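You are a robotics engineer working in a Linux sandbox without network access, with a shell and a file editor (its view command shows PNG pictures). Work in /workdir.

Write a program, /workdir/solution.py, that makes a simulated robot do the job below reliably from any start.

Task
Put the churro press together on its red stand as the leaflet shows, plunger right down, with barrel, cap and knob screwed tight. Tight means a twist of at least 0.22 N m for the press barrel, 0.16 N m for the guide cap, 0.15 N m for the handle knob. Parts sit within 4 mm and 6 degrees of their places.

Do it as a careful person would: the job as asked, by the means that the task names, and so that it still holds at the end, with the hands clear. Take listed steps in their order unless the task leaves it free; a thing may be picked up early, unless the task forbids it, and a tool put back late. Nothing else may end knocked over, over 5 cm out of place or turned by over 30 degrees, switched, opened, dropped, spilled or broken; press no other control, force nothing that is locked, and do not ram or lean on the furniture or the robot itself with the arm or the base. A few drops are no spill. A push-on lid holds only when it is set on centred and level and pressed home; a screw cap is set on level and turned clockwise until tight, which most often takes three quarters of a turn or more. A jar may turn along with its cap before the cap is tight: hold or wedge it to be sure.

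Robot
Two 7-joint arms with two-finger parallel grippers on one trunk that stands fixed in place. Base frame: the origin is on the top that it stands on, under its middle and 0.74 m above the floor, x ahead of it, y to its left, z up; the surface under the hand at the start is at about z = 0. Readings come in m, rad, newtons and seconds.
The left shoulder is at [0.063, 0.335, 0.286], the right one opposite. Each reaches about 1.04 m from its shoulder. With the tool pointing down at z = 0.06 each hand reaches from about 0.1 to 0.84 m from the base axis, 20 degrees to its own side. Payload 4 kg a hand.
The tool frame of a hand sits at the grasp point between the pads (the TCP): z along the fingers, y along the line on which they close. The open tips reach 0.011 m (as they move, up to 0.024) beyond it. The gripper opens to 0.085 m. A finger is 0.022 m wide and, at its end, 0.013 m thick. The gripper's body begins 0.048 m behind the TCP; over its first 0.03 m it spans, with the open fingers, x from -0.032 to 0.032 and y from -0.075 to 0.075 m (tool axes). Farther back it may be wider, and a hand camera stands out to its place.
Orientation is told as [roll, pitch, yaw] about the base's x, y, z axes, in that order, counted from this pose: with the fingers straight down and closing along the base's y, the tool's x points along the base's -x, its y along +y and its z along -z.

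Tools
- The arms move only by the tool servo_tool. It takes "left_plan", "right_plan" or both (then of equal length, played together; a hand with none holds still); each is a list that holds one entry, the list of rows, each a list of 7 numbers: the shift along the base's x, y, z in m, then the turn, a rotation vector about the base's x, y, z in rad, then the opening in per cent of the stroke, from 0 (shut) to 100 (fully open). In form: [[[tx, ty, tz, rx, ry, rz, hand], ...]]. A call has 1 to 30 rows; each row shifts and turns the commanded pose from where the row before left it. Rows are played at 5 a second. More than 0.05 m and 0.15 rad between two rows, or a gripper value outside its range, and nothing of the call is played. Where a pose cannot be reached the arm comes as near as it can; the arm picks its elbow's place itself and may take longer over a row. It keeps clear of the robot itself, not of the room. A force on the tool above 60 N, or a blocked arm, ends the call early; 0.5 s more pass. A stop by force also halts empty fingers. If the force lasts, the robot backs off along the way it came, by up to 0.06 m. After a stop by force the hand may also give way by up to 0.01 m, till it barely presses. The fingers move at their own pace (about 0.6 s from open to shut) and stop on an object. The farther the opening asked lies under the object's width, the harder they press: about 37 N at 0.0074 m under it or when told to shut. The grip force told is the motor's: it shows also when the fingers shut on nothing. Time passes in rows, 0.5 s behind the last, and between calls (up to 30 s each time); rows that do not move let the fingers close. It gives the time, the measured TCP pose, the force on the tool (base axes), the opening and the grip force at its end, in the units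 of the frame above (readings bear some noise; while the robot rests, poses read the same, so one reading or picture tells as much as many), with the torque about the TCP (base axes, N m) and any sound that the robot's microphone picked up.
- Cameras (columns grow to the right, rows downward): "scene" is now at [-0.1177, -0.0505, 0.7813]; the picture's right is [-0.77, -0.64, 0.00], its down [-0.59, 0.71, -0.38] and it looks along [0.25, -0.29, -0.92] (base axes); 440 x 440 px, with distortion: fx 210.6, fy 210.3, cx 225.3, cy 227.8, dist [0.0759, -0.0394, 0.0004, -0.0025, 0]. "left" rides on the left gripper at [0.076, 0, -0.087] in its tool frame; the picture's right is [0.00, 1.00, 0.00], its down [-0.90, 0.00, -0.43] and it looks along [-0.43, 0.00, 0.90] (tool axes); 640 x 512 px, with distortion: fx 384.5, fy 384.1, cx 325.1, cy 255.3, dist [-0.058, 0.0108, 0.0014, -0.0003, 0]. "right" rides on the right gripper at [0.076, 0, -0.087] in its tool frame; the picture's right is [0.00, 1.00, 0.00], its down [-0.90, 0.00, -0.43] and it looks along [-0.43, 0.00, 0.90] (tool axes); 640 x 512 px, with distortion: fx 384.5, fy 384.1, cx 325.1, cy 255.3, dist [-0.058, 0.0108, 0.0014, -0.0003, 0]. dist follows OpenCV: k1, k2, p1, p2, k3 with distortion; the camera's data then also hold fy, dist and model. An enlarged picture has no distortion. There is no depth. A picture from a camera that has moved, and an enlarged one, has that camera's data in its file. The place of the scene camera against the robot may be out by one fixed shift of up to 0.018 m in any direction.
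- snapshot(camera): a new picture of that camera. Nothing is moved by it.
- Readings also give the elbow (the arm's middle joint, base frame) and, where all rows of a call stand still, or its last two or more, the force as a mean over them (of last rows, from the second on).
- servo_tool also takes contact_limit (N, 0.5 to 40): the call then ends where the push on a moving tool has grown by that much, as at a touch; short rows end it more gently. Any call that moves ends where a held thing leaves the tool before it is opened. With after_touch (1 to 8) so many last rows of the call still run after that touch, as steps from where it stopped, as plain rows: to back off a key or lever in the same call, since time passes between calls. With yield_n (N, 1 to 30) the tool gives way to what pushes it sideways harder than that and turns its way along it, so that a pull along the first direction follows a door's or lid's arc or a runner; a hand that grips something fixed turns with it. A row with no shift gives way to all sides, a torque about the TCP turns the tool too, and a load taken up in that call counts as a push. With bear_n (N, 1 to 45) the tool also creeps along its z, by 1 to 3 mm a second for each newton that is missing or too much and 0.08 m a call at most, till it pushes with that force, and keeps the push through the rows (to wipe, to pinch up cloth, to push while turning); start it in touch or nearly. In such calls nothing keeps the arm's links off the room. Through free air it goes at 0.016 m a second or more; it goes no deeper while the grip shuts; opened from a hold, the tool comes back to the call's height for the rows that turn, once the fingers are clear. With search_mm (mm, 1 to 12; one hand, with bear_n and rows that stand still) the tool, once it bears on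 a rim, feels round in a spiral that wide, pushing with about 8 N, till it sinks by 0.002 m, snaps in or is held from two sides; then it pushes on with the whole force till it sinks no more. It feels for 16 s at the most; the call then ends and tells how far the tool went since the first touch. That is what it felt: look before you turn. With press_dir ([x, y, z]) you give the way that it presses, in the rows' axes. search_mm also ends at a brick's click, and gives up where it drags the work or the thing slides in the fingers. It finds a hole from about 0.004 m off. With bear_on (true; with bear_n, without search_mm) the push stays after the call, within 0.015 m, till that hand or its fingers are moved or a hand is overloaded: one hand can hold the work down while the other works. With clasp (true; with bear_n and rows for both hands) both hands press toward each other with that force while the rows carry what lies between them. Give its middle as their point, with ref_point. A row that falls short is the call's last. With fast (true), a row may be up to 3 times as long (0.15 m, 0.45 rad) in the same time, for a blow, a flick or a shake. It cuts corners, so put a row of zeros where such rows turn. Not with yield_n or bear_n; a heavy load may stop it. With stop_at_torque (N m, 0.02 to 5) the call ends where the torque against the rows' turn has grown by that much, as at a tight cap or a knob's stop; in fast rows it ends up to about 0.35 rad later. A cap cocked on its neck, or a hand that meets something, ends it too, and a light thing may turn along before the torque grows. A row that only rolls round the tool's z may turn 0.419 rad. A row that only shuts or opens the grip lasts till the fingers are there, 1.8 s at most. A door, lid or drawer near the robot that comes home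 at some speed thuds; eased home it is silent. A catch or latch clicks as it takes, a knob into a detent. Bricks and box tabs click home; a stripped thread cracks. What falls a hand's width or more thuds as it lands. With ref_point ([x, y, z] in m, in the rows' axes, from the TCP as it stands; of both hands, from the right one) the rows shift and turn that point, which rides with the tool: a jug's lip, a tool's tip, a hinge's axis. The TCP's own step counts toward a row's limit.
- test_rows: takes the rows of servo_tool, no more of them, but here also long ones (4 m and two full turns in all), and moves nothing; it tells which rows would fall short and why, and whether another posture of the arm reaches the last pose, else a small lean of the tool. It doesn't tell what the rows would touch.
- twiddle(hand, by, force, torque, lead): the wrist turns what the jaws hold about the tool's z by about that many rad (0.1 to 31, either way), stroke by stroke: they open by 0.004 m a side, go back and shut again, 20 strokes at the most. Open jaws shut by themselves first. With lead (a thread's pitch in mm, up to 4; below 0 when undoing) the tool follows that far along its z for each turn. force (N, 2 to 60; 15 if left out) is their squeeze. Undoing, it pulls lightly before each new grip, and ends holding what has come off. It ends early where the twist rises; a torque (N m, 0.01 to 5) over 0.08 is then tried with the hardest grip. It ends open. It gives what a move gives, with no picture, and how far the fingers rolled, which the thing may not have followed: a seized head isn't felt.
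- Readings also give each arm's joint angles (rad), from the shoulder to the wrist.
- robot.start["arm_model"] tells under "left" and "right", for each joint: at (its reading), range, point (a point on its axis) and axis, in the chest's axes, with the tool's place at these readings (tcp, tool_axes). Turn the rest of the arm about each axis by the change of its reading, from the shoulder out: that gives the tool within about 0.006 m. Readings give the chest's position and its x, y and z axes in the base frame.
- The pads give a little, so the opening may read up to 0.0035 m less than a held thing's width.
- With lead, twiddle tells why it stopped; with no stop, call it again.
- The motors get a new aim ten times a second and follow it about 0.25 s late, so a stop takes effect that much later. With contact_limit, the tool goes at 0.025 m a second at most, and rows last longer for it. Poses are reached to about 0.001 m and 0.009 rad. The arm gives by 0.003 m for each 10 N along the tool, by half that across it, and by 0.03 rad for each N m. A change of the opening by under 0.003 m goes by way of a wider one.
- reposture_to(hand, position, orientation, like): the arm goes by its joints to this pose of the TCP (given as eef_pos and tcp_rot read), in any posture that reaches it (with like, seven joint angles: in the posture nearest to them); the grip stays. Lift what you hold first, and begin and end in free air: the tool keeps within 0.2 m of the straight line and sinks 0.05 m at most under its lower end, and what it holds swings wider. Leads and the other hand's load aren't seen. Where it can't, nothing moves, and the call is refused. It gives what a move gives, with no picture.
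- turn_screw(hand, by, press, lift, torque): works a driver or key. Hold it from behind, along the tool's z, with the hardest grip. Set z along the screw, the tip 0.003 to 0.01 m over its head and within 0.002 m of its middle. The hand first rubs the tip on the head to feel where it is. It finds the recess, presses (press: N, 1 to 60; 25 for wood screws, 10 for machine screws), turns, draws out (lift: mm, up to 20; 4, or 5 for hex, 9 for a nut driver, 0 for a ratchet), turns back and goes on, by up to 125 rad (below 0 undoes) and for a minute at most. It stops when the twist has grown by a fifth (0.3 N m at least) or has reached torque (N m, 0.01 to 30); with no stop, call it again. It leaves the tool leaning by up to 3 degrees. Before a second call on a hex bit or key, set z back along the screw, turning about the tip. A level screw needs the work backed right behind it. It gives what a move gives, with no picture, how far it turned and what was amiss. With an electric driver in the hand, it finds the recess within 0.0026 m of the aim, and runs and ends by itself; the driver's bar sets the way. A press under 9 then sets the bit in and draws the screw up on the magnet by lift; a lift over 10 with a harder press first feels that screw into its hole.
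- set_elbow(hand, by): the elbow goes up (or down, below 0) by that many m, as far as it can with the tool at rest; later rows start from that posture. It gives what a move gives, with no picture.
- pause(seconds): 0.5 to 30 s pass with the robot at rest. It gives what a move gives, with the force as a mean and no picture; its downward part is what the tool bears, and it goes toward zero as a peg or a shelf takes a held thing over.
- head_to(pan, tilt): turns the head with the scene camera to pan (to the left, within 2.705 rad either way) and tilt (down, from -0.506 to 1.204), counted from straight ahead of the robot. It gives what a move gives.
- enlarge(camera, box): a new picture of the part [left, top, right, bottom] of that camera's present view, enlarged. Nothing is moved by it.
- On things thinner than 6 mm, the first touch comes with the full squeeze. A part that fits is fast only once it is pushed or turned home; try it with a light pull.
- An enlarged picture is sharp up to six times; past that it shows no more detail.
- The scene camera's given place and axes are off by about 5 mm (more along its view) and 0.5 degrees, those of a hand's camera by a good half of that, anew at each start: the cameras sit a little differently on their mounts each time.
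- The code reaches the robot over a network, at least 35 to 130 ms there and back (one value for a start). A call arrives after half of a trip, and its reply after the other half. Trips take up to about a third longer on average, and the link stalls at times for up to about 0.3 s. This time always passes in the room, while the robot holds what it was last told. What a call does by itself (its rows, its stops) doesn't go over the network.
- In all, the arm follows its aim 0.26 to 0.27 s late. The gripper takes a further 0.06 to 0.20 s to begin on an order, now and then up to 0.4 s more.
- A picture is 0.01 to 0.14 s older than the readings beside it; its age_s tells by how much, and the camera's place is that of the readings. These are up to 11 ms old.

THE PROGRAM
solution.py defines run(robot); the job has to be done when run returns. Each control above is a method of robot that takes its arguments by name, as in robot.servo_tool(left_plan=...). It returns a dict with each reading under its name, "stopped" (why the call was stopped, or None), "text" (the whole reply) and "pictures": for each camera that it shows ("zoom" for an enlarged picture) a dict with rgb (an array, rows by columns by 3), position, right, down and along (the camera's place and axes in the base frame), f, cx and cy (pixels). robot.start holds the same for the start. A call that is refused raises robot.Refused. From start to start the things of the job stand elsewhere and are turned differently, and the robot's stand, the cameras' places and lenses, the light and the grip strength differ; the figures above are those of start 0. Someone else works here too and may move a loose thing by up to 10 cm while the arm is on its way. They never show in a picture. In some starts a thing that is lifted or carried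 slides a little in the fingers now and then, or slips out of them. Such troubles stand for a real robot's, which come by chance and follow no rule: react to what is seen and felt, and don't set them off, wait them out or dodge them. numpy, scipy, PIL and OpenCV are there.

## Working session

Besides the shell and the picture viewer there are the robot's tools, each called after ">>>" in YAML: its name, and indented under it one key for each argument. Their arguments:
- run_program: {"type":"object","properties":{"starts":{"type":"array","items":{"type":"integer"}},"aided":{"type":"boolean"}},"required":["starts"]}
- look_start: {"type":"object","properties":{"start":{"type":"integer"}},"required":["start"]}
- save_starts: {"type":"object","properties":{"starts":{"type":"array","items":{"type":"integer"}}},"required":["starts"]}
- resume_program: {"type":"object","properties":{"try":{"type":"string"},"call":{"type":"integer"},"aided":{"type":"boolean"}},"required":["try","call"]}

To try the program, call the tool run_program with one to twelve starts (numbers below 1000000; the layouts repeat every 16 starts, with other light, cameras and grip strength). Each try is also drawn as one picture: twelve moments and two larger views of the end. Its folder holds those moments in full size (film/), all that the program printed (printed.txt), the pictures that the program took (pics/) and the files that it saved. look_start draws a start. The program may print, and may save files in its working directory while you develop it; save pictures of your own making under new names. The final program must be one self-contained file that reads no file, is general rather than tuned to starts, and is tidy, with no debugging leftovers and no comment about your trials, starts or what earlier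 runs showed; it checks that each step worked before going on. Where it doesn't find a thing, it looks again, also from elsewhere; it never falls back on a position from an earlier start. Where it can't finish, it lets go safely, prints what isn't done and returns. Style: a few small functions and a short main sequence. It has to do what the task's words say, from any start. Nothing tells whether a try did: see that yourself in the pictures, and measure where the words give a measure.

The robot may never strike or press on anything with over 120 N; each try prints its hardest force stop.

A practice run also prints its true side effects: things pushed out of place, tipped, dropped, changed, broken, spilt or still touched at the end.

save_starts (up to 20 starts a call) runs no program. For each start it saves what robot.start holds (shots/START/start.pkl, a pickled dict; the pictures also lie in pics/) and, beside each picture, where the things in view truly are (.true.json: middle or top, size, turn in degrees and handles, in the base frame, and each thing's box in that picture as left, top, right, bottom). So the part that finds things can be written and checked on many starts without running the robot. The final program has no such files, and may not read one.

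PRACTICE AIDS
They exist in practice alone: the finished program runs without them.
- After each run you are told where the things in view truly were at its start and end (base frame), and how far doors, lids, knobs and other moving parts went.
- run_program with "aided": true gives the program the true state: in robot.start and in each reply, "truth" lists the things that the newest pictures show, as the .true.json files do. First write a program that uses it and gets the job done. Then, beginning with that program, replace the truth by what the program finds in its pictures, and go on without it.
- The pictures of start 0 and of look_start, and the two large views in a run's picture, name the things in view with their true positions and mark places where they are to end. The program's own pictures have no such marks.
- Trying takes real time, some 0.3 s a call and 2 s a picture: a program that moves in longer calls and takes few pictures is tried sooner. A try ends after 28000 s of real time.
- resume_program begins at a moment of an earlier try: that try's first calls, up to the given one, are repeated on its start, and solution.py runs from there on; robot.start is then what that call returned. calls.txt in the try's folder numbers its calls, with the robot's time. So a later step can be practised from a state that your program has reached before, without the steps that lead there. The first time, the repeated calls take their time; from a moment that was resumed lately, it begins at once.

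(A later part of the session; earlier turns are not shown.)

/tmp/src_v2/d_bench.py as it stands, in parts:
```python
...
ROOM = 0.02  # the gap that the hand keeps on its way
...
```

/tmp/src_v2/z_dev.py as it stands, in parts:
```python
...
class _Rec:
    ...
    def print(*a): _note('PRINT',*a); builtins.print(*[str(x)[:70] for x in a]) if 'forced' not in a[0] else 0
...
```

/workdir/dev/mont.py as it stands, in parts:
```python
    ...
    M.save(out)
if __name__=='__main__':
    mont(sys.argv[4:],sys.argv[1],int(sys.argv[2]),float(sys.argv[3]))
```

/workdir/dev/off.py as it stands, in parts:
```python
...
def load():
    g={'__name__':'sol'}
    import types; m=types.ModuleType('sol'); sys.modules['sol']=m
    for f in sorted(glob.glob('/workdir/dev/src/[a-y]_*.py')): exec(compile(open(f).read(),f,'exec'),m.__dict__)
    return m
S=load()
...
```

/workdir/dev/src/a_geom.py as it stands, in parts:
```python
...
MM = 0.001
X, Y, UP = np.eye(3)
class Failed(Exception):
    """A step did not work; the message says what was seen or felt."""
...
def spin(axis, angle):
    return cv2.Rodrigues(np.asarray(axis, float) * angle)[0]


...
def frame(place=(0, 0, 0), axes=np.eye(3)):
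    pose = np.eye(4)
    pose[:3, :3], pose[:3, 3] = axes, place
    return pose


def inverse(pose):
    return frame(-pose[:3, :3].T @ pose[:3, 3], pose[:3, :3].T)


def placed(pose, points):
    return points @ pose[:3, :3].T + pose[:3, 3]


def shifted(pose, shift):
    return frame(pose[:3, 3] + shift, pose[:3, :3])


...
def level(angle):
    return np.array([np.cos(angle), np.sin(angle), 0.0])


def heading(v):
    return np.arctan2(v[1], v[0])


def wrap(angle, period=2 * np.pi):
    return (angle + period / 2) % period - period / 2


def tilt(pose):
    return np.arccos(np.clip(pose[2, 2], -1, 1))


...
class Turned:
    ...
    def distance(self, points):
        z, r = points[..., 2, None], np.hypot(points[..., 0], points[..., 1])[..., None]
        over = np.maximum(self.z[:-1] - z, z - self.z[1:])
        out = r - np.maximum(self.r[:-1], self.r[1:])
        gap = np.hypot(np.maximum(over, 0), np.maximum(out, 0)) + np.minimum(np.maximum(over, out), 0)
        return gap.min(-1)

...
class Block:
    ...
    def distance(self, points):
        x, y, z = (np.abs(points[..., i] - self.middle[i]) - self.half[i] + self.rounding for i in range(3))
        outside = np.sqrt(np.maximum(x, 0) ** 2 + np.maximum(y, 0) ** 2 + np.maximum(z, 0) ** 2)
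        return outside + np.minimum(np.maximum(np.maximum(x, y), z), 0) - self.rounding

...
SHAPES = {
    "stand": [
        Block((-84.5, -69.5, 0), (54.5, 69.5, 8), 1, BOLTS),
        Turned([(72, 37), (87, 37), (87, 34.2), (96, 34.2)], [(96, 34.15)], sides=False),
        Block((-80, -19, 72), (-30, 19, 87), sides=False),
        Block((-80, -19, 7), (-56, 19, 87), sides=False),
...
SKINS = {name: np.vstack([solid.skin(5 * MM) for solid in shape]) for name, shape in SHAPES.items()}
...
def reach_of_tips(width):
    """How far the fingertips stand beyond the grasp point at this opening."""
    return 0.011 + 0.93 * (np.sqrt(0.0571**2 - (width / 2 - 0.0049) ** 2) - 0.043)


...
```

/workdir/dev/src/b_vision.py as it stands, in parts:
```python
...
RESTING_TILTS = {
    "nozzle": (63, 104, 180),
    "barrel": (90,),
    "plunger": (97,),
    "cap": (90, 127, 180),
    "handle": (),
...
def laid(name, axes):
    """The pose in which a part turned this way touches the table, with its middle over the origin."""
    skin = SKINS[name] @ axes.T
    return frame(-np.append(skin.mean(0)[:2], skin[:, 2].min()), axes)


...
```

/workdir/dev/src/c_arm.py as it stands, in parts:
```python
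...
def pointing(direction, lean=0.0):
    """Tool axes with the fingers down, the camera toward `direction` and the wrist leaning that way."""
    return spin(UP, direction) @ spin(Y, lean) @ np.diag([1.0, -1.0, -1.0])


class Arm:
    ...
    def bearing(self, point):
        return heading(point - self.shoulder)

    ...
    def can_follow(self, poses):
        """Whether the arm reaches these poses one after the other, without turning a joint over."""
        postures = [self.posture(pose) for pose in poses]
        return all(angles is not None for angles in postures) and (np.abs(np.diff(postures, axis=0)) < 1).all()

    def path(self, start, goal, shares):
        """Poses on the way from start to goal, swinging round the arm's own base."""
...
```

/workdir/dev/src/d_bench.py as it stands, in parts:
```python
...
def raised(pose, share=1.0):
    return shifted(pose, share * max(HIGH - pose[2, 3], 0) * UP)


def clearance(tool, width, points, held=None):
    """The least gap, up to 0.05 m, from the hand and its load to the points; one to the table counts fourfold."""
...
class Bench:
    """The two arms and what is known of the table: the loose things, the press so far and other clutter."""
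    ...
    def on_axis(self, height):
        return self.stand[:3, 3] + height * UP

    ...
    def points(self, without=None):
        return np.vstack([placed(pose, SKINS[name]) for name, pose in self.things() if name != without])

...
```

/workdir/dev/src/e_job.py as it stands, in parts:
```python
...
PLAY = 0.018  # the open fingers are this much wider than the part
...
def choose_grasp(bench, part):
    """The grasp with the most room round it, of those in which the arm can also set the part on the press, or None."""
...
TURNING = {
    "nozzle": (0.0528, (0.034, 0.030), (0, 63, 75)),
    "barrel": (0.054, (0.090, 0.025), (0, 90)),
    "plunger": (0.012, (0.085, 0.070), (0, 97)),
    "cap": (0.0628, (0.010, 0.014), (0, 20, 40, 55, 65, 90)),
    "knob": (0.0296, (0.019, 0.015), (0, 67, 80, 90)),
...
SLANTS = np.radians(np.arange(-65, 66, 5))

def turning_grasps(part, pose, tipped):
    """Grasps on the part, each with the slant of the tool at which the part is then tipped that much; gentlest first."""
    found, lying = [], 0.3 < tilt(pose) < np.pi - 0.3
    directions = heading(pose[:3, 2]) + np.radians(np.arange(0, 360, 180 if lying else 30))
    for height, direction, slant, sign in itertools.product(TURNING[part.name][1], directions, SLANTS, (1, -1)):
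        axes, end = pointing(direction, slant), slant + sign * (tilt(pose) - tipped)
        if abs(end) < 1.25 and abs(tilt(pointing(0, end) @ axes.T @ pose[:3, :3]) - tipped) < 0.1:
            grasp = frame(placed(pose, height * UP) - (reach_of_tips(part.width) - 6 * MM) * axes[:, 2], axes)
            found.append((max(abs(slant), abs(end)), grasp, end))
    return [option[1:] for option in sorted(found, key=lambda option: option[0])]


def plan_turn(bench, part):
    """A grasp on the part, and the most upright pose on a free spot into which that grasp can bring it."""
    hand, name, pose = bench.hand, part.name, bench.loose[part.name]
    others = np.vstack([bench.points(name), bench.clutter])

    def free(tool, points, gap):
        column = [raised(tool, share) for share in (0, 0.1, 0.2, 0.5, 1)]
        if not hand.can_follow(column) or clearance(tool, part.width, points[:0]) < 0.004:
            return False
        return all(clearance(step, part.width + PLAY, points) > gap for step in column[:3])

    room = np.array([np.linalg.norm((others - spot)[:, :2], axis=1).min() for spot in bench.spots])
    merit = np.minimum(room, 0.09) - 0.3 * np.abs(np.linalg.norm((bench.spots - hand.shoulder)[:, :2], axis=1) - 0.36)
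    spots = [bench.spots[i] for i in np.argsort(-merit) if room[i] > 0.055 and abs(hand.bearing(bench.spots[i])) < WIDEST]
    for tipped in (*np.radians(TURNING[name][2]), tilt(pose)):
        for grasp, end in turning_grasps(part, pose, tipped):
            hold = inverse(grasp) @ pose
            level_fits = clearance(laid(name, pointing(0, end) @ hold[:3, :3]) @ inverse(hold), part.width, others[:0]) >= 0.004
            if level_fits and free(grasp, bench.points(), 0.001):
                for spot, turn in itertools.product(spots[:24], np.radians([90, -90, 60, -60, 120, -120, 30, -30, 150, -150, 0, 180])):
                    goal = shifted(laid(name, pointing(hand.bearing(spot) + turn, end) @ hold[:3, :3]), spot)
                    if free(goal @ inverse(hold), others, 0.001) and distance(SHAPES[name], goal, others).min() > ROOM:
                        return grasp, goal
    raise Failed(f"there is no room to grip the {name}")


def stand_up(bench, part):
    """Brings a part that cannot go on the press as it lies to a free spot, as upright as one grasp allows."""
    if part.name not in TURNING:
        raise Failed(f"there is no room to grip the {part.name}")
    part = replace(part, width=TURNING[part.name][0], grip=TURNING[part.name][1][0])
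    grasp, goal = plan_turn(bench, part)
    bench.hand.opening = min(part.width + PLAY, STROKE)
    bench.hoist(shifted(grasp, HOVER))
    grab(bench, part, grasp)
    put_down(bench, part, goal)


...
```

View /tmp/m.png

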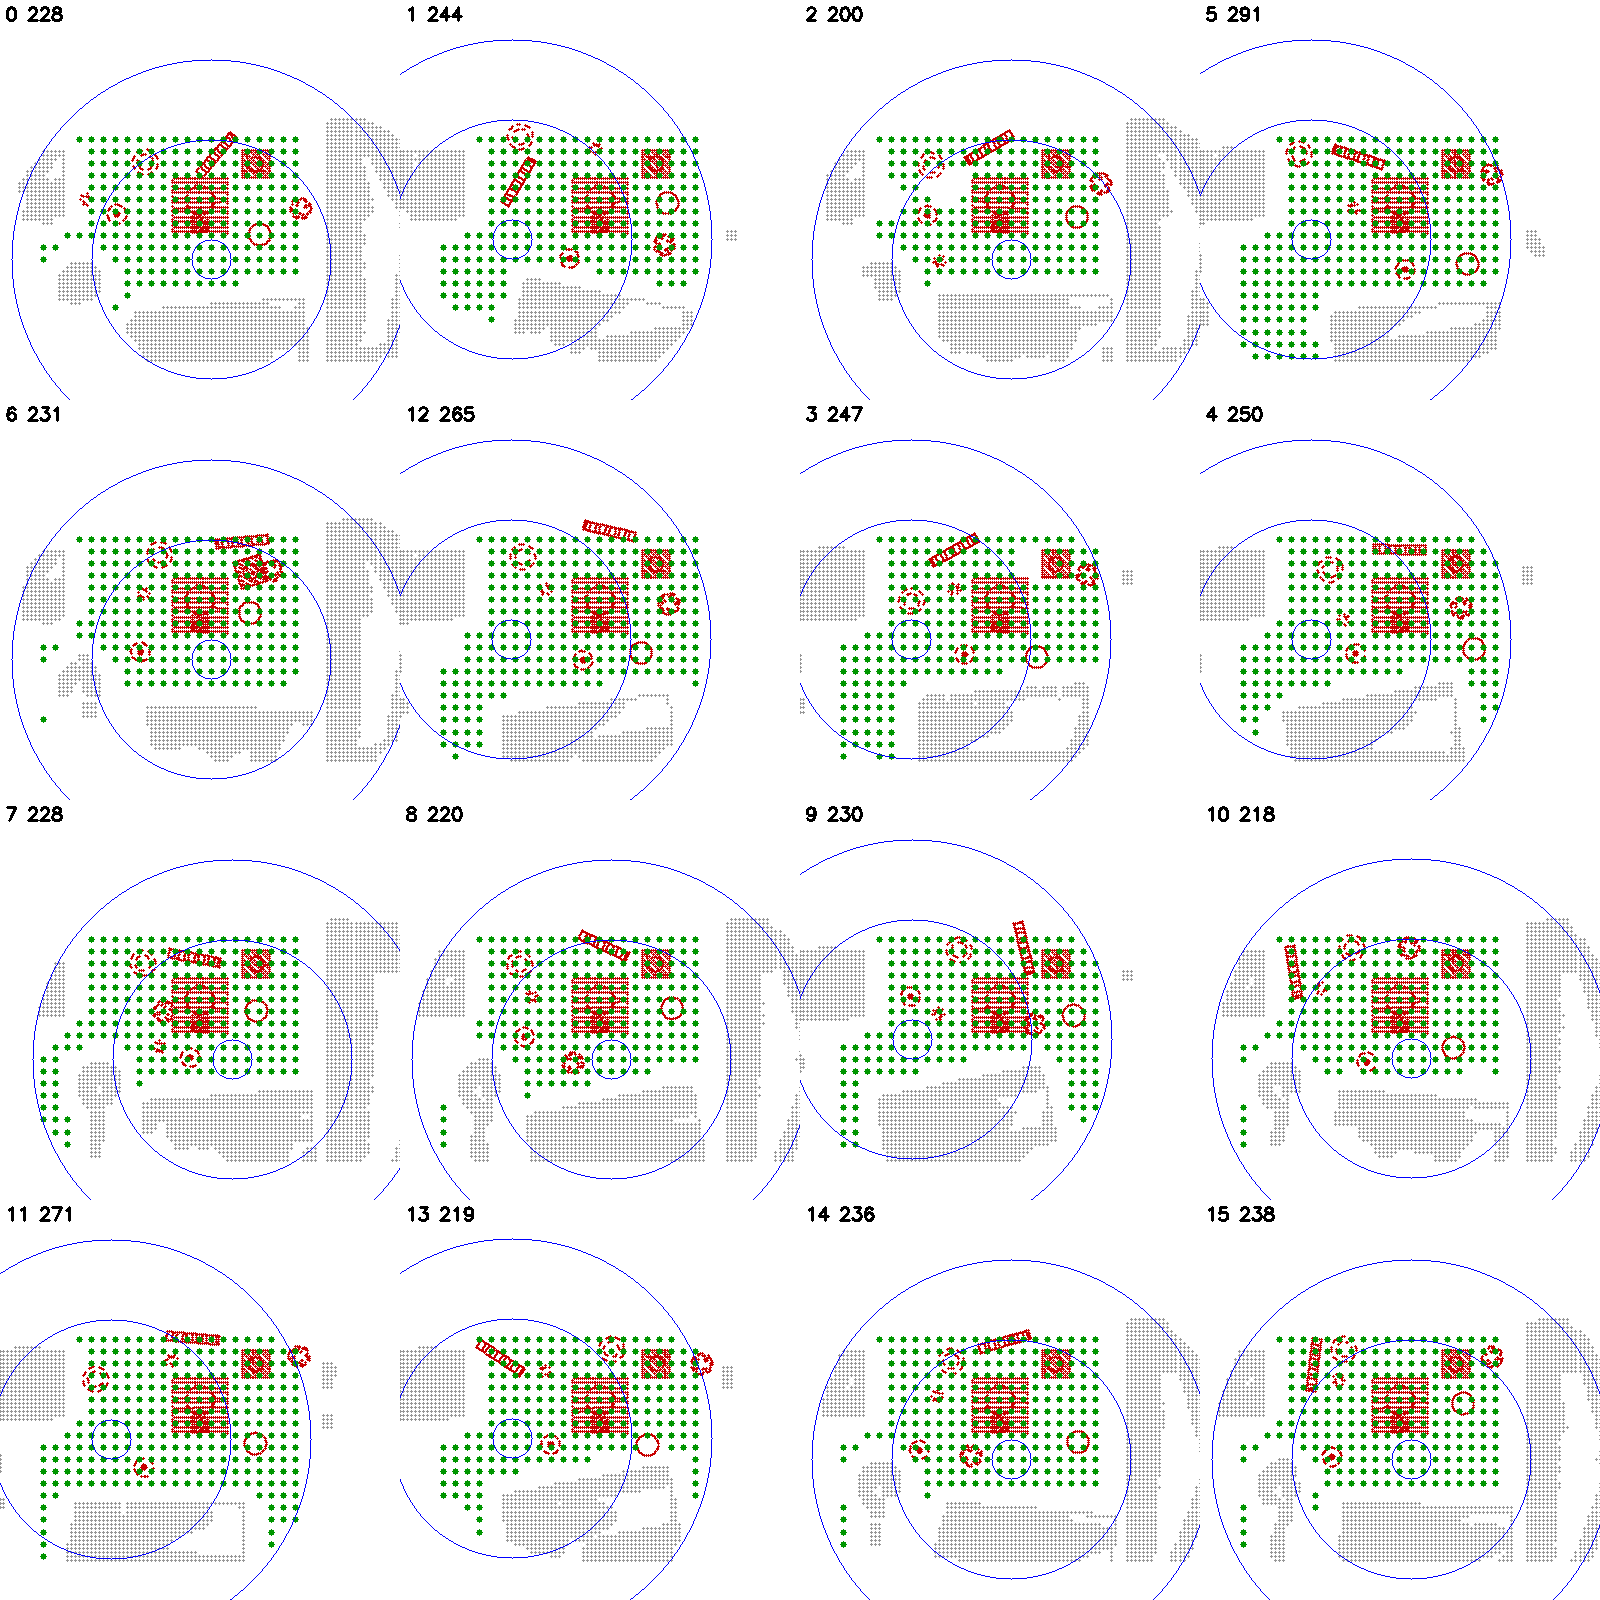

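```bash
cd /workdir; cat > dev/mc.py <<'E'
import sys; sys.path.insert(0,'/workdir/dev')
from off import *
from collections import Counter,defaultdict
np.set_printoptions(suppress=True,linewidth=200)
class R: pass
R.start=pickle.load(open(sorted(glob.glob('/workdir/shots/*/start.pkl'))[0],'rb'))
b=S.Bench(R); h=b.hand
W=pickle.load(open('/workdir/dev/worlds2.pkl','rb')); P=[S.NOZZLE,S.BARREL,S.PLUNGER,S.CAP,S.HANDLE,S.KNOB]
def setup(n,k):
    st,loose,cl,sp=W[n]; b.press={'stand':st}; b.loose=dict(loose); b.clutter=cl; b.spots=sp
    for p in P[:k]: b.loose.pop(p.name); b.press[p.name]=S.frame(b.on_axis(p.home))
def random_pose(rng,n,k,tipped):
    p=P[k]; home=W[n][1][p.name][:3,3]*(1,1,0); pts=np.vstack([b.points(p.name),b.clutter])
    for _ in range(200):
        c=home+rng.uniform(0,1)**3*(b.on_axis(0)-home)+rng.uniform(0,0.1)*S.level(rng.uniform(0,7))
        pose=S.shifted(S.laid(p.name,S.spin(S.UP,rng.uniform(0,7))@S.spin(S.X,np.radians(tipped))),c)
        if S.distance(S.SHAPES[p.name],pose,pts).min()>0.003 and np.linalg.norm((b.spots-c)[:,:2],axis=1).min()<0.045 and S.distance(S.SHAPES['stand'],b.stand,S.placed(pose,S.SKINS[p.name])).min()>0.001 and np.linalg.norm((c-h.shoulder)[:2])>0.07: return pose
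def solve(k,pose):
    p=P[k]; trail=[]
    for r in range(5):
        b.loose[p.name]=pose
        if S.choose_grasp(b,p) is not None: return trail,True
        if p.name not in S.TURNING: return trail,False
        q=S.replace(p,width=S.TURNING[p.name][0],grip=S.TURNING[p.name][1][0])
        try: g,goal=S.plan_turn(b,q)
        except S.Failed: return trail,False
        t=round(np.degrees(S.tilt(goal))); trail.append(t)
        settle={'cap':0 if t<=66 else 127 if t<170 else t,'nozzle':63 if t==75 else t,'knob':67 if t==80 else t}.get(p.name,t)
        pose=goal if settle==t else S.shifted(S.laid(p.name,S.spin(S.UP,S.heading(goal[:3,2]))@S.spin(S.Y,np.radians(settle))),S.placed(goal,S.SKINS[p.name]).mean(0)*(1,1,0))
    return trail,False
if __name__=='__main__':
    rng=np.random.default_rng(int(sys.argv[1])); res=defaultdict(Counter); tm=defaultdict(list); fails=[]; t00=time.time()
    for n in list(W)*9:
        if time.time()-t00>float(sys.argv[2]): break
        for k in map(int,sys.argv[3]):
            p=P[k]
            for tipped in (0,)+S.RESTING_TILTS[p.name]:
                setup(n,k); pose=random_pose(rng,n,k,tipped)
                if pose is None: continue
                t0=time.time(); trail,ok=solve(k,pose); tm[p.name,tipped].append(time.time()-t0)
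                res[p.name,tipped][(tuple(trail) if ok else ('FAIL',*trail))]+=1
                if not ok: fails.append((n,k,tipped,pose))
    for key in res: print(key,dict(res[key].most_common()),'t mean/max',np.mean(tm[key]).round(1),np.max(tm[key]).round(1))
    pickle.dump(fails,open(f'/tmp/fails{sys.argv[1]}.pkl','wb'))
E
export OMP_NUM_THREADS=1 OPENBLAS_NUM_THREADS=1; (timeout 550 python3 dev/mc.py 1 240 012 > /tmp/mc1.txt 2>&1 &) ; timeout 550 python3 dev/mc.py 2 240 345; sleep 20; cat /tmp/mc1.txt
```

```text
('cap', 0) {(): 27} t mean/max 0.1 0.6
('cap', 90) {(0,): 15, (40,): 5, (20,): 3, (90, 65): 3, (65,): 1} t mean/max 1.0 3.3
('cap', 127) {(20,): 9, (40,): 8, (65,): 6, (127, 65): 2, (90, 65): 1, (55,): 1} t mean/max 1.0 2.6
('cap', 180) {(65,): 26, (90, 65): 1} t mean/max 1.6 3.7
('handle', 0) {(): 26, ('FAIL',): 1} t mean/max 0.0 0.2
('knob', 0) {(): 27} t mean/max 0.3 1.0
('knob', 67) {(0,): 16, ('FAIL',): 5, (67, 0): 5, ('FAIL', 67, 67, 67, 67, 67): 1} t mean/max 1.2 3.6
('knob', 90) {(0,): 13, ('FAIL',): 8, (67, 0): 3, (80, 0): 2, ('FAIL', 80, 67, 67, 67, 67): 1} t mean/max 1.4 3.2
('knob', 180) {(67, 0): 16, ('FAIL', 67, 67, 67, 67, 67): 5, (80, 0): 4, ('FAIL',): 2} t mean/max 2.3 6.9
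('nozzle', 0) {(): 24} t mean/max 0.3 1.2
('nozzle', 63) {(0,): 15, ('FAIL',): 6, (63, 0): 3} t mean/max 1.4 4.1
('nozzle', 104) {(63, 0): 14, ('FAIL',): 5, (0,): 4, (75, 0): 1} t mean/max 1.5 2.8
('nozzle', 180) {(75, 0): 14, (63, 0): 6, (180, 63, 0): 2, ('FAIL', 180, 180, 180, 180, 180): 2} t mean/max 3.4 12.6
('barrel', 0) {(): 24} t mean/max 0.1 0.1
('barrel', 90) {(0,): 10, (90, 0): 9, ('FAIL', 90, 90, 90, 90, 90): 4, ('FAIL',): 1} t mean/max 1.3 3.4
('plunger', 0) {(): 23, ('FAIL',): 1} t mean/max 0.4 7.4
('plunger', 97) {('FAIL',): 13, (0,): 5, (97, 0): 4, ('FAIL', 97, 97, 97, 97, 97): 2} t mean/max 1.5 3.7
```

```bash
cd /workdir; cat > /tmp/t14.py <<'E'
import sys; sys.path.insert(0,'/workdir/dev')
from mc import *
F=pickle.load(open('/tmp/fails1.pkl','rb'))+pickle.load(open('/tmp/fails2.pkl','rb'))
for n,k,tipped,pose in F:
    setup(n,k); p=P[k]; b.loose[p.name]=pose
    mid=S.placed(pose,S.SKINS[p.name]).mean(0)
    line=f"{n:2d} {p.name:7s} {tipped:3d} r{np.linalg.norm((mid-h.shoulder)[:2])*1e3:4.0f} b{np.degrees(h.bearing(mid)):5.0f} dir{np.degrees(S.wrap(S.heading(pose[:3,2])-h.bearing(mid))):5.0f} gap{1e3*S.distance(S.SHAPES[p.name],pose,b.points(p.name)).min():3.0f}"
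    if p.name in S.TURNING:
        q=S.replace(p,width=S.TURNING[p.name][0],grip=S.TURNING[p.name][1][0]); c=Counter(); pts=b.points()
        for g,end in S.turning_grasps(q,pose,S.tilt(pose)):
            col=[S.raised(g,s) for s in (0,.1,.2,.5,1)]
            why='table' if S.clearance(g,q.width,pts[:0])<0.004 else 'ik0' if not h.can_follow(col[:3]) else 'hit' if min(S.clearance(s,q.width+S.PLAY,pts) for s in col[:3])<=0.001 else 'ikup' if not h.can_follow(col) else 'ok'
            c[why]+=1
        line+=f' {dict(c)}'
    print(line)
E
export OMP_NUM_THREADS=1 OPENBLAS_NUM_THREADS=1; timeout 550 python3 /tmp/t14.py
```

```text
 1 nozzle  104 r 371 b  -91 dir  170 gap 46 {'hit': 54, 'ik0': 128, 'ikup': 18, 'table': 16}
 1 plunger  97 r 126 b  -94 dir   86 gap  6 {'ik0': 180, 'hit': 12, 'table': 24}
 2 nozzle   63 r 259 b  -42 dir    5 gap  8 {'hit': 46, 'ik0': 150, 'table': 20}
 5 nozzle   63 r 468 b  -67 dir   82 gap  9 {'hit': 196, 'table': 20}
 5 barrel   90 r 412 b  -98 dir -123 gap 94 {'ik0': 104, 'ok': 48, 'ikup': 36, 'hit': 12, 'table': 16}
 5 plunger  97 r 194 b -121 dir   85 gap 29 {'ik0': 170, 'hit': 22, 'table': 24}
12 barrel   90 r 311 b -104 dir -100 gap 33 {'ik0': 116, 'ok': 68, 'hit': 12, 'table': 16, 'ikup': 4}
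12 plunger  97 r 173 b -102 dir -180 gap 18 {'ik0': 192, 'table': 24}
 3 barrel   90 r 292 b -107 dir   11 gap 67 {'ik0': 186, 'ikup': 10, 'hit': 4, 'table': 16}
 3 plunger  97 r 137 b -106 dir  147 gap 20 {'ik0': 192, 'table': 24}
 4 nozzle   63 r 392 b  -81 dir -169 gap 32 {'hit': 66, 'ik0': 114, 'ikup': 16, 'table': 20}
 4 plunger   0 r  86 b -153 dir  153 gap 11 {'ik0': 1276, 'hit': 20}
 4 plunger  97 r 127 b -108 dir    8 gap 13 {'ik0': 192, 'table': 24}
 7 plunger  97 r 134 b   71 dir   -6 gap  4 {'ik0': 164, 'hit': 28, 'table': 24}
 8 nozzle  104 r  84 b   92 dir   68 gap  8 {'ik0': 200, 'table': 16}
 9 nozzle   63 r 256 b  -93 dir   19 gap  7 {'hit': 62, 'ik0': 134, 'table': 20}
 9 nozzle  180 r 366 b  -73 dir   -7 gap 19 {'hit': 656, 'ok': 116, 'ik0': 380, 'table': 144}
10 plunger  97 r 177 b   94 dir -160 gap 30 {'ik0': 192, 'table': 24}
11 barrel   90 r 359 b -104 dir -105 gap 74 {'ik0': 112, 'ok': 64, 'hit': 12, 'ikup': 12, 'table': 16}
11 plunger  97 r 129 b -102 dir  -32 gap 15 {'ik0': 192, 'table': 24}
13 nozzle   63 r 473 b  -69 dir   80 gap 21 {'hit': 196, 'table': 20}
14 nozzle   63 r 112 b   76 dir  116 gap  7 {'ik0': 180, 'hit': 16, 'table': 20}
14 nozzle  104 r 100 b  102 dir  129 gap 18 {'ik0': 180, 'hit': 12, 'ikup': 8, 'table': 16}
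 1 nozzle  180 r 381 b  -92 dir  134 gap 48 {'ok': 174, 'hit': 386, 'ik0': 544, 'ikup': 48, 'table': 144}
 1 plunger  97 r 143 b -113 dir  158 gap  7 {'ik0': 192, 'table': 24}
 2 plunger  97 r 155 b   60 dir  146 gap 21 {'ik0': 168, 'hit': 14, 'ok': 6, 'ikup': 4, 'table': 24}
 5 nozzle  104 r 474 b  -66 dir -120 gap 13 {'hit': 180, 'ik0': 20, 'table': 16}
 5 plunger  97 r 248 b -116 dir -128 gap 79 {'ik0': 156, 'ok': 16, 'ikup': 12, 'hit': 8, 'table': 24}
 6 plunger  97 r 192 b   77 dir   72 gap 39 {'ik0': 188, 'hit': 4, 'table': 24}
12 plunger  97 r 188 b -106 dir   33 gap 34 {'ik0': 156, 'hit': 36, 'table': 24}
 3 nozzle  104 r 464 b  -70 dir   67 gap 17 {'hit': 168, 'ik0': 32, 'table': 16}
 3 barrel   90 r 305 b  -95 dir -172 gap 18 {'ik0': 154, 'ok': 20, 'ikup': 22, 'hit': 4, 'table': 16}
 3 plunger  97 r 149 b -109 dir  111 gap  6 {'ik0': 190, 'hit': 2, 'table': 24}
 4 plunger  97 r 127 b  -97 dir  151 gap  4 {'ik0': 192, 'table': 24}
 1 knob    180 r 325 b  -33 dir   17 gap105 {'ok': 412, 'ik0': 218, 'hit': 40, 'table': 552, 'ikup': 74}
 2 knob     90 r 113 b   69 dir -124 gap  4 {'ik0': 188, 'table': 24, 'hit': 4}
 5 knob     67 r 109 b  -33 dir  -96 gap 42 {'ik0': 184, 'hit': 8, 'table': 24}
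 5 knob    180 r  93 b  -48 dir  -38 gap 27 {'ik0': 708, 'table': 552, 'hit': 22, 'ikup': 14}
12 knob     67 r 163 b  -34 dir -140 gap 45 {'ik0': 164, 'ok': 16, 'ikup': 12, 'table': 24}
12 knob     90 r 188 b  -43 dir -165 gap  9 {'ik0': 160, 'hit': 32, 'table': 24}
12 knob    180 r 140 b  -50 dir -111 gap 29 {'ik0': 688, 'table': 552, 'hit': 46, 'ok': 6, 'ikup': 4}
 3 knob     67 r 188 b  -40 dir  -23 gap 11 {'ik0': 160, 'hit': 32, 'table': 24}
 9 knob     67 r 133 b  -52 dir -149 gap 30 {'ik0': 168, 'hit': 24, 'table': 24}
 9 knob     90 r 254 b  -44 dir  168 gap 12 {'hit': 44, 'ik0': 140, 'ikup': 8, 'table': 24}
11 knob     90 r 185 b  -41 dir  -83 gap  9 {'ik0': 160, 'hit': 20, 'ok': 12, 'table': 24}
11 knob    180 r 214 b  -34 dir  -19 gap 24 {'ik0': 570, 'hit': 80, 'ok': 80, 'table': 552, 'ikup': 14}
15 handle    0 r 225 b   37 dir  -37 gap 22
 1 knob    180 r 305 b  -47 dir  155 gap 42 {'ok': 170, 'ik0': 230, 'hit': 272, 'table': 552, 'ikup': 72}
 5 knob     90 r 117 b  -73 dir    5 gap 21 {'ik0': 168, 'hit': 24, 'table': 24}
 5 knob    180 r 138 b  -50 dir  -34 gap 30 {'ik0': 680, 'table': 552, 'hit': 48, 'ok': 12, 'ikup': 4}
 6 knob     90 r 170 b   65 dir -109 gap 35 {'ik0': 192, 'table': 24}
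12 knob     90 r 118 b  -55 dir  -22 gap 38 {'ik0': 170, 'hit': 22, 'table': 24}
12 knob    180 r 135 b  -75 dir   34 gap  6 {'ik0': 696, 'table': 552, 'hit': 48}
 3 knob     90 r 171 b  -41 dir  -15 gap 19 {'ik0': 160, 'hit': 32, 'table': 24}
 4 knob     67 r  93 b  -99 dir   48 gap 25 {'ik0': 176, 'hit': 16, 'table': 24}
 9 knob     67 r 101 b  -48 dir    4 gap 32 {'ik0': 172, 'hit': 20, 'table': 24}
 9 knob     90 r 124 b  -54 dir   36 gap 33 {'ik0': 172, 'hit': 20, 'table': 24}
```

```bash
cd /workdir; python3 - <<'E'
p='/workdir/dev/src/e_job.py'; s=open(p).read()
a=s.index('def turning_grasps'); b=s.index('def stand_up')
s=s[:a]+'''def turning_grasps(part, pose, tipped):
    """Grasps on the part, each with the tool's slant at which the part is then tipped that much; gentlest first."""
    found, lying = [], 0.3 < tilt(pose) < np.pi - 0.3
    asides = np.radians(np.arange(0, 360, 180 if lying and tipped != tilt(pose) else 30))
    for aside, slant, sign in itertools.product(asides, SLANTS, {np.sign(tilt(pose) - tipped) * s for s in (1, -1)}):
        axes, end = pointing(heading(pose[:3, 2]) + aside, slant), slant + sign * abs(tilt(pose) - tipped)
        if abs(end) < 1.25 and abs(tilt(pointing(0, end) @ axes.T @ pose[:3, :3]) - tipped) < 0.1:
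            for height in TURNING[part.name][1]:
                grasp = frame(placed(pose, height * UP) - (reach_of_tips(part.width) - 6 * MM) * axes[:, 2], axes)
                found.append((max(abs(slant), abs(end)) + 2 * lying * abs(np.sin(aside)), grasp, end))
    return [option[1:] for option in sorted(found, key=lambda option: option[0]) if off_table(part, option[1])]


def off_table(part, tool):
    return clearance(tool, part.width, np.zeros((0, 3))) > 0.004


def free_from_above(hand, part, tool, points):
    column = [raised(tool, share) for share in (0, 0.1, 0.2, 0.5, 1)]
    return hand.can_follow(column) and all(clearance(pose, part.width + PLAY, points) > 0.001 for pose in column[:3])


def free_place(bench, part, attitude, hold):
    """A free spot for the part in this attitude, where the hand can let go of it and, if it lies, take it again."""
    hand, points = bench.hand, np.vstack([bench.points(part.name), bench.clutter])
    onward = turning_grasps(part, attitude, 0)[:6] if tilt(attitude) > 0.3 else []
    room = np.array([np.linalg.norm((points - spot)[:, :2], axis=1).min() for spot in bench.spots])
    merit = np.minimum(room, 0.09) - 0.3 * np.abs(np.linalg.norm((bench.spots - hand.shoulder)[:, :2], axis=1) - 0.36)
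    spots = [bench.spots[i] for i in np.argsort(-merit) if room[i] > 0.05 and abs(hand.bearing(bench.spots[i])) < WIDEST]
    for spot, turn in itertools.product(spots, np.radians([90, -90, 60, -60, 120, -120, 30, -30, 150, -150, 0, 180])):
        move = frame(spot, spin(UP, hand.bearing(spot) + turn))
        goal = move @ attitude
        if free_from_above(hand, part, goal @ inverse(hold), points) and distance(SHAPES[part.name], goal, points).min() > ROOM:
            if not onward or any(free_from_above(hand, part, move @ grasp, points) for grasp, _ in onward):
                return goal
    return None


def plan_turn(bench, part):
    """A grasp on the part, and the most upright pose on a free spot into which that grasp can bring it."""
    pose, points = bench.loose[part.name], bench.points()
    for tipped in (*np.radians(TURNING[part.name][2]), tilt(pose)):
        for grasp, end in turning_grasps(part, pose, tipped):
            hold = inverse(grasp) @ pose
            attitude = laid(part.name, pointing(0, end) @ hold[:3, :3])
            if off_table(part, attitude @ inverse(hold)) and free_from_above(bench.hand, part, grasp, points):
                goal = free_place(bench, part, attitude, hold)
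                if goal is not None:
                    return grasp, goal
    raise Failed(f"there is no room to grip the {part.name}")


'''+s[b:]
open(p,'w').write(s)
E
export OMP_NUM_THREADS=1 OPENBLAS_NUM_THREADS=1; (timeout 550 python3 dev/mc.py 1 300 012 > /tmp/mc1.txt 2>&1 &) ; timeout 550 python3 dev/mc.py 2 300 345; sleep 30; cat /tmp/mc1.txt;  timeout 100 python3 /tmp/t14.py
```

```text
('cap', 0) {(): 38} t mean/max 0.1 1.0
('cap', 90) {(0,): 24, (20,): 5, (40,): 5, (90, 20): 3, (65,): 1} t mean/max 0.9 3.7
('cap', 127) {(40,): 14, (20,): 11, (65,): 7, (127, 20): 3, (90, 20): 2, (55,): 1} t mean/max 1.1 5.7
('cap', 180) {(65,): 37, (90, 20): 1} t mean/max 1.4 2.4
('handle', 0) {(): 37, ('FAIL',): 1} t mean/max 0.0 0.2
('knob', 0) {(): 37, ('FAIL',): 1} t mean/max 0.3 5.6
('knob', 67) {(0,): 24, (67, 0): 12, ('FAIL',): 2} t mean/max 1.1 3.0
('knob', 90) {(0,): 18, (67, 0): 8, (90, 0): 7, (80, 0): 4, ('FAIL',): 1} t mean/max 1.3 5.5
('knob', 180) {(67, 0): 29, (80, 0): 6, ('FAIL',): 3} t mean/max 1.6 2.7
('nozzle', 0) {(): 30} t mean/max 0.2 0.9
('nozzle', 63) {(0,): 19, (63, 0): 10, ('FAIL',): 1} t mean/max 1.3 3.7
('nozzle', 104) {(63, 0): 16, (104, 0): 6, (0,): 5, ('FAIL',): 2, (75, 0): 1} t mean/max 1.8 5.8
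('nozzle', 180) {(75, 0): 15, (63, 0): 9, ('FAIL', 180, 180, 180, 180, 180): 3, (180, 63, 0): 2, (180, 75, 0): 1} t mean/max 3.2 13.2
('barrel', 0) {(): 30} t mean/max 0.1 0.1
('barrel', 90) {(90, 0): 15, (0,): 13, ('FAIL',): 2} t mean/max 1.1 3.1
('plunger', 0) {(): 29, ('FAIL',): 1} t mean/max 0.2 4.2
('plunger', 97) {(97, 0): 14, ('FAIL',): 10, (0,): 6} t mean/max 2.0 3.7
 1 plunger  97 r 126 b  -94 dir   86 gap  6 {'ik0': 539, 'hit': 37}
12 plunger  97 r 173 b -102 dir -180 gap 18 {'ik0': 544, 'hit': 32}
 3 barrel   90 r 292 b -107 dir   11 gap 67 {'ik0': 479, 'ikup': 5, 'hit': 116}
 3 plunger  97 r 137 b -106 dir  147 gap 20 {'ik0': 550, 'hit': 26}
 4 plunger   0 r  86 b -153 dir  153 gap 11 {'ik0': 638, 'hit': 10}
 7 plunger  97 r 134 b   71 dir   -6 gap  4 {'ik0': 522, 'hit': 54}
 8 nozzle  104 r  84 b   92 dir   68 gap  8 {'ik0': 578, 'hit': 22}
 9 nozzle  180 r 366 b  -73 dir   -7 gap 19 {'hit': 328, 'ok': 58, 'ik0': 190}
11 plunger  97 r 129 b -102 dir  -32 gap 15 {'ik0': 549, 'hit': 27}
14 nozzle  104 r 100 b  102 dir  129 gap 18 {'ik0': 573, 'hit': 23, 'ikup': 4}
 1 nozzle  180 r 381 b  -92 dir  134 gap 48 {'ok': 87, 'hit': 193, 'ik0': 272, 'ikup': 24}
 1 plunger  97 r 143 b -113 dir  158 gap  7 {'ik0': 554, 'hit': 22}
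 3 plunger  97 r 149 b -109 dir  111 gap  6 {'ik0': 546, 'hit': 30}
 7 plunger  97 r 227 b   44 dir  124 gap  5 {'ik0': 421, 'hit': 155}
 8 nozzle   63 r  89 b   98 dir -120 gap  9 {'ik0': 569, 'hit': 19}
 9 nozzle  180 r 395 b  -89 dir  118 gap  4 {'hit': 295, 'ik0': 263, 'ok': 18}
10 barrel   90 r 111 b  -45 dir   45 gap  5 {'ik0': 540, 'hit': 60}
11 plunger  97 r 104 b -130 dir   52 gap  8 {'ik0': 564, 'ikup': 6, 'hit': 6}
13 plunger  97 r 124 b -116 dir -148 gap 11 {'ik0': 566, 'hit': 10}
 5 knob    180 r  93 b  -48 dir  -38 gap 27 {'ik0': 354, 'hit': 11, 'ikup': 7}
15 handle    0 r 225 b   37 dir  -37 gap 22
 5 knob     90 r 117 b  -73 dir    5 gap 21 {'ik0': 534, 'hit': 42}
12 knob    180 r 135 b  -75 dir   34 gap  6 {'ik0': 348, 'hit': 24}
 4 knob     67 r  93 b  -99 dir   48 gap 25 {'ik0': 555, 'hit': 21}
 5 knob      0 r 134 b  -78 dir   78 gap  6 {'ik0': 536, 'hit': 40}
 5 knob     67 r 124 b  -84 dir -157 gap 11 {'ik0': 539, 'hit': 37}
 5 knob    180 r 110 b  -86 dir  -49 gap 27 {'ik0': 359, 'hit': 13}
```

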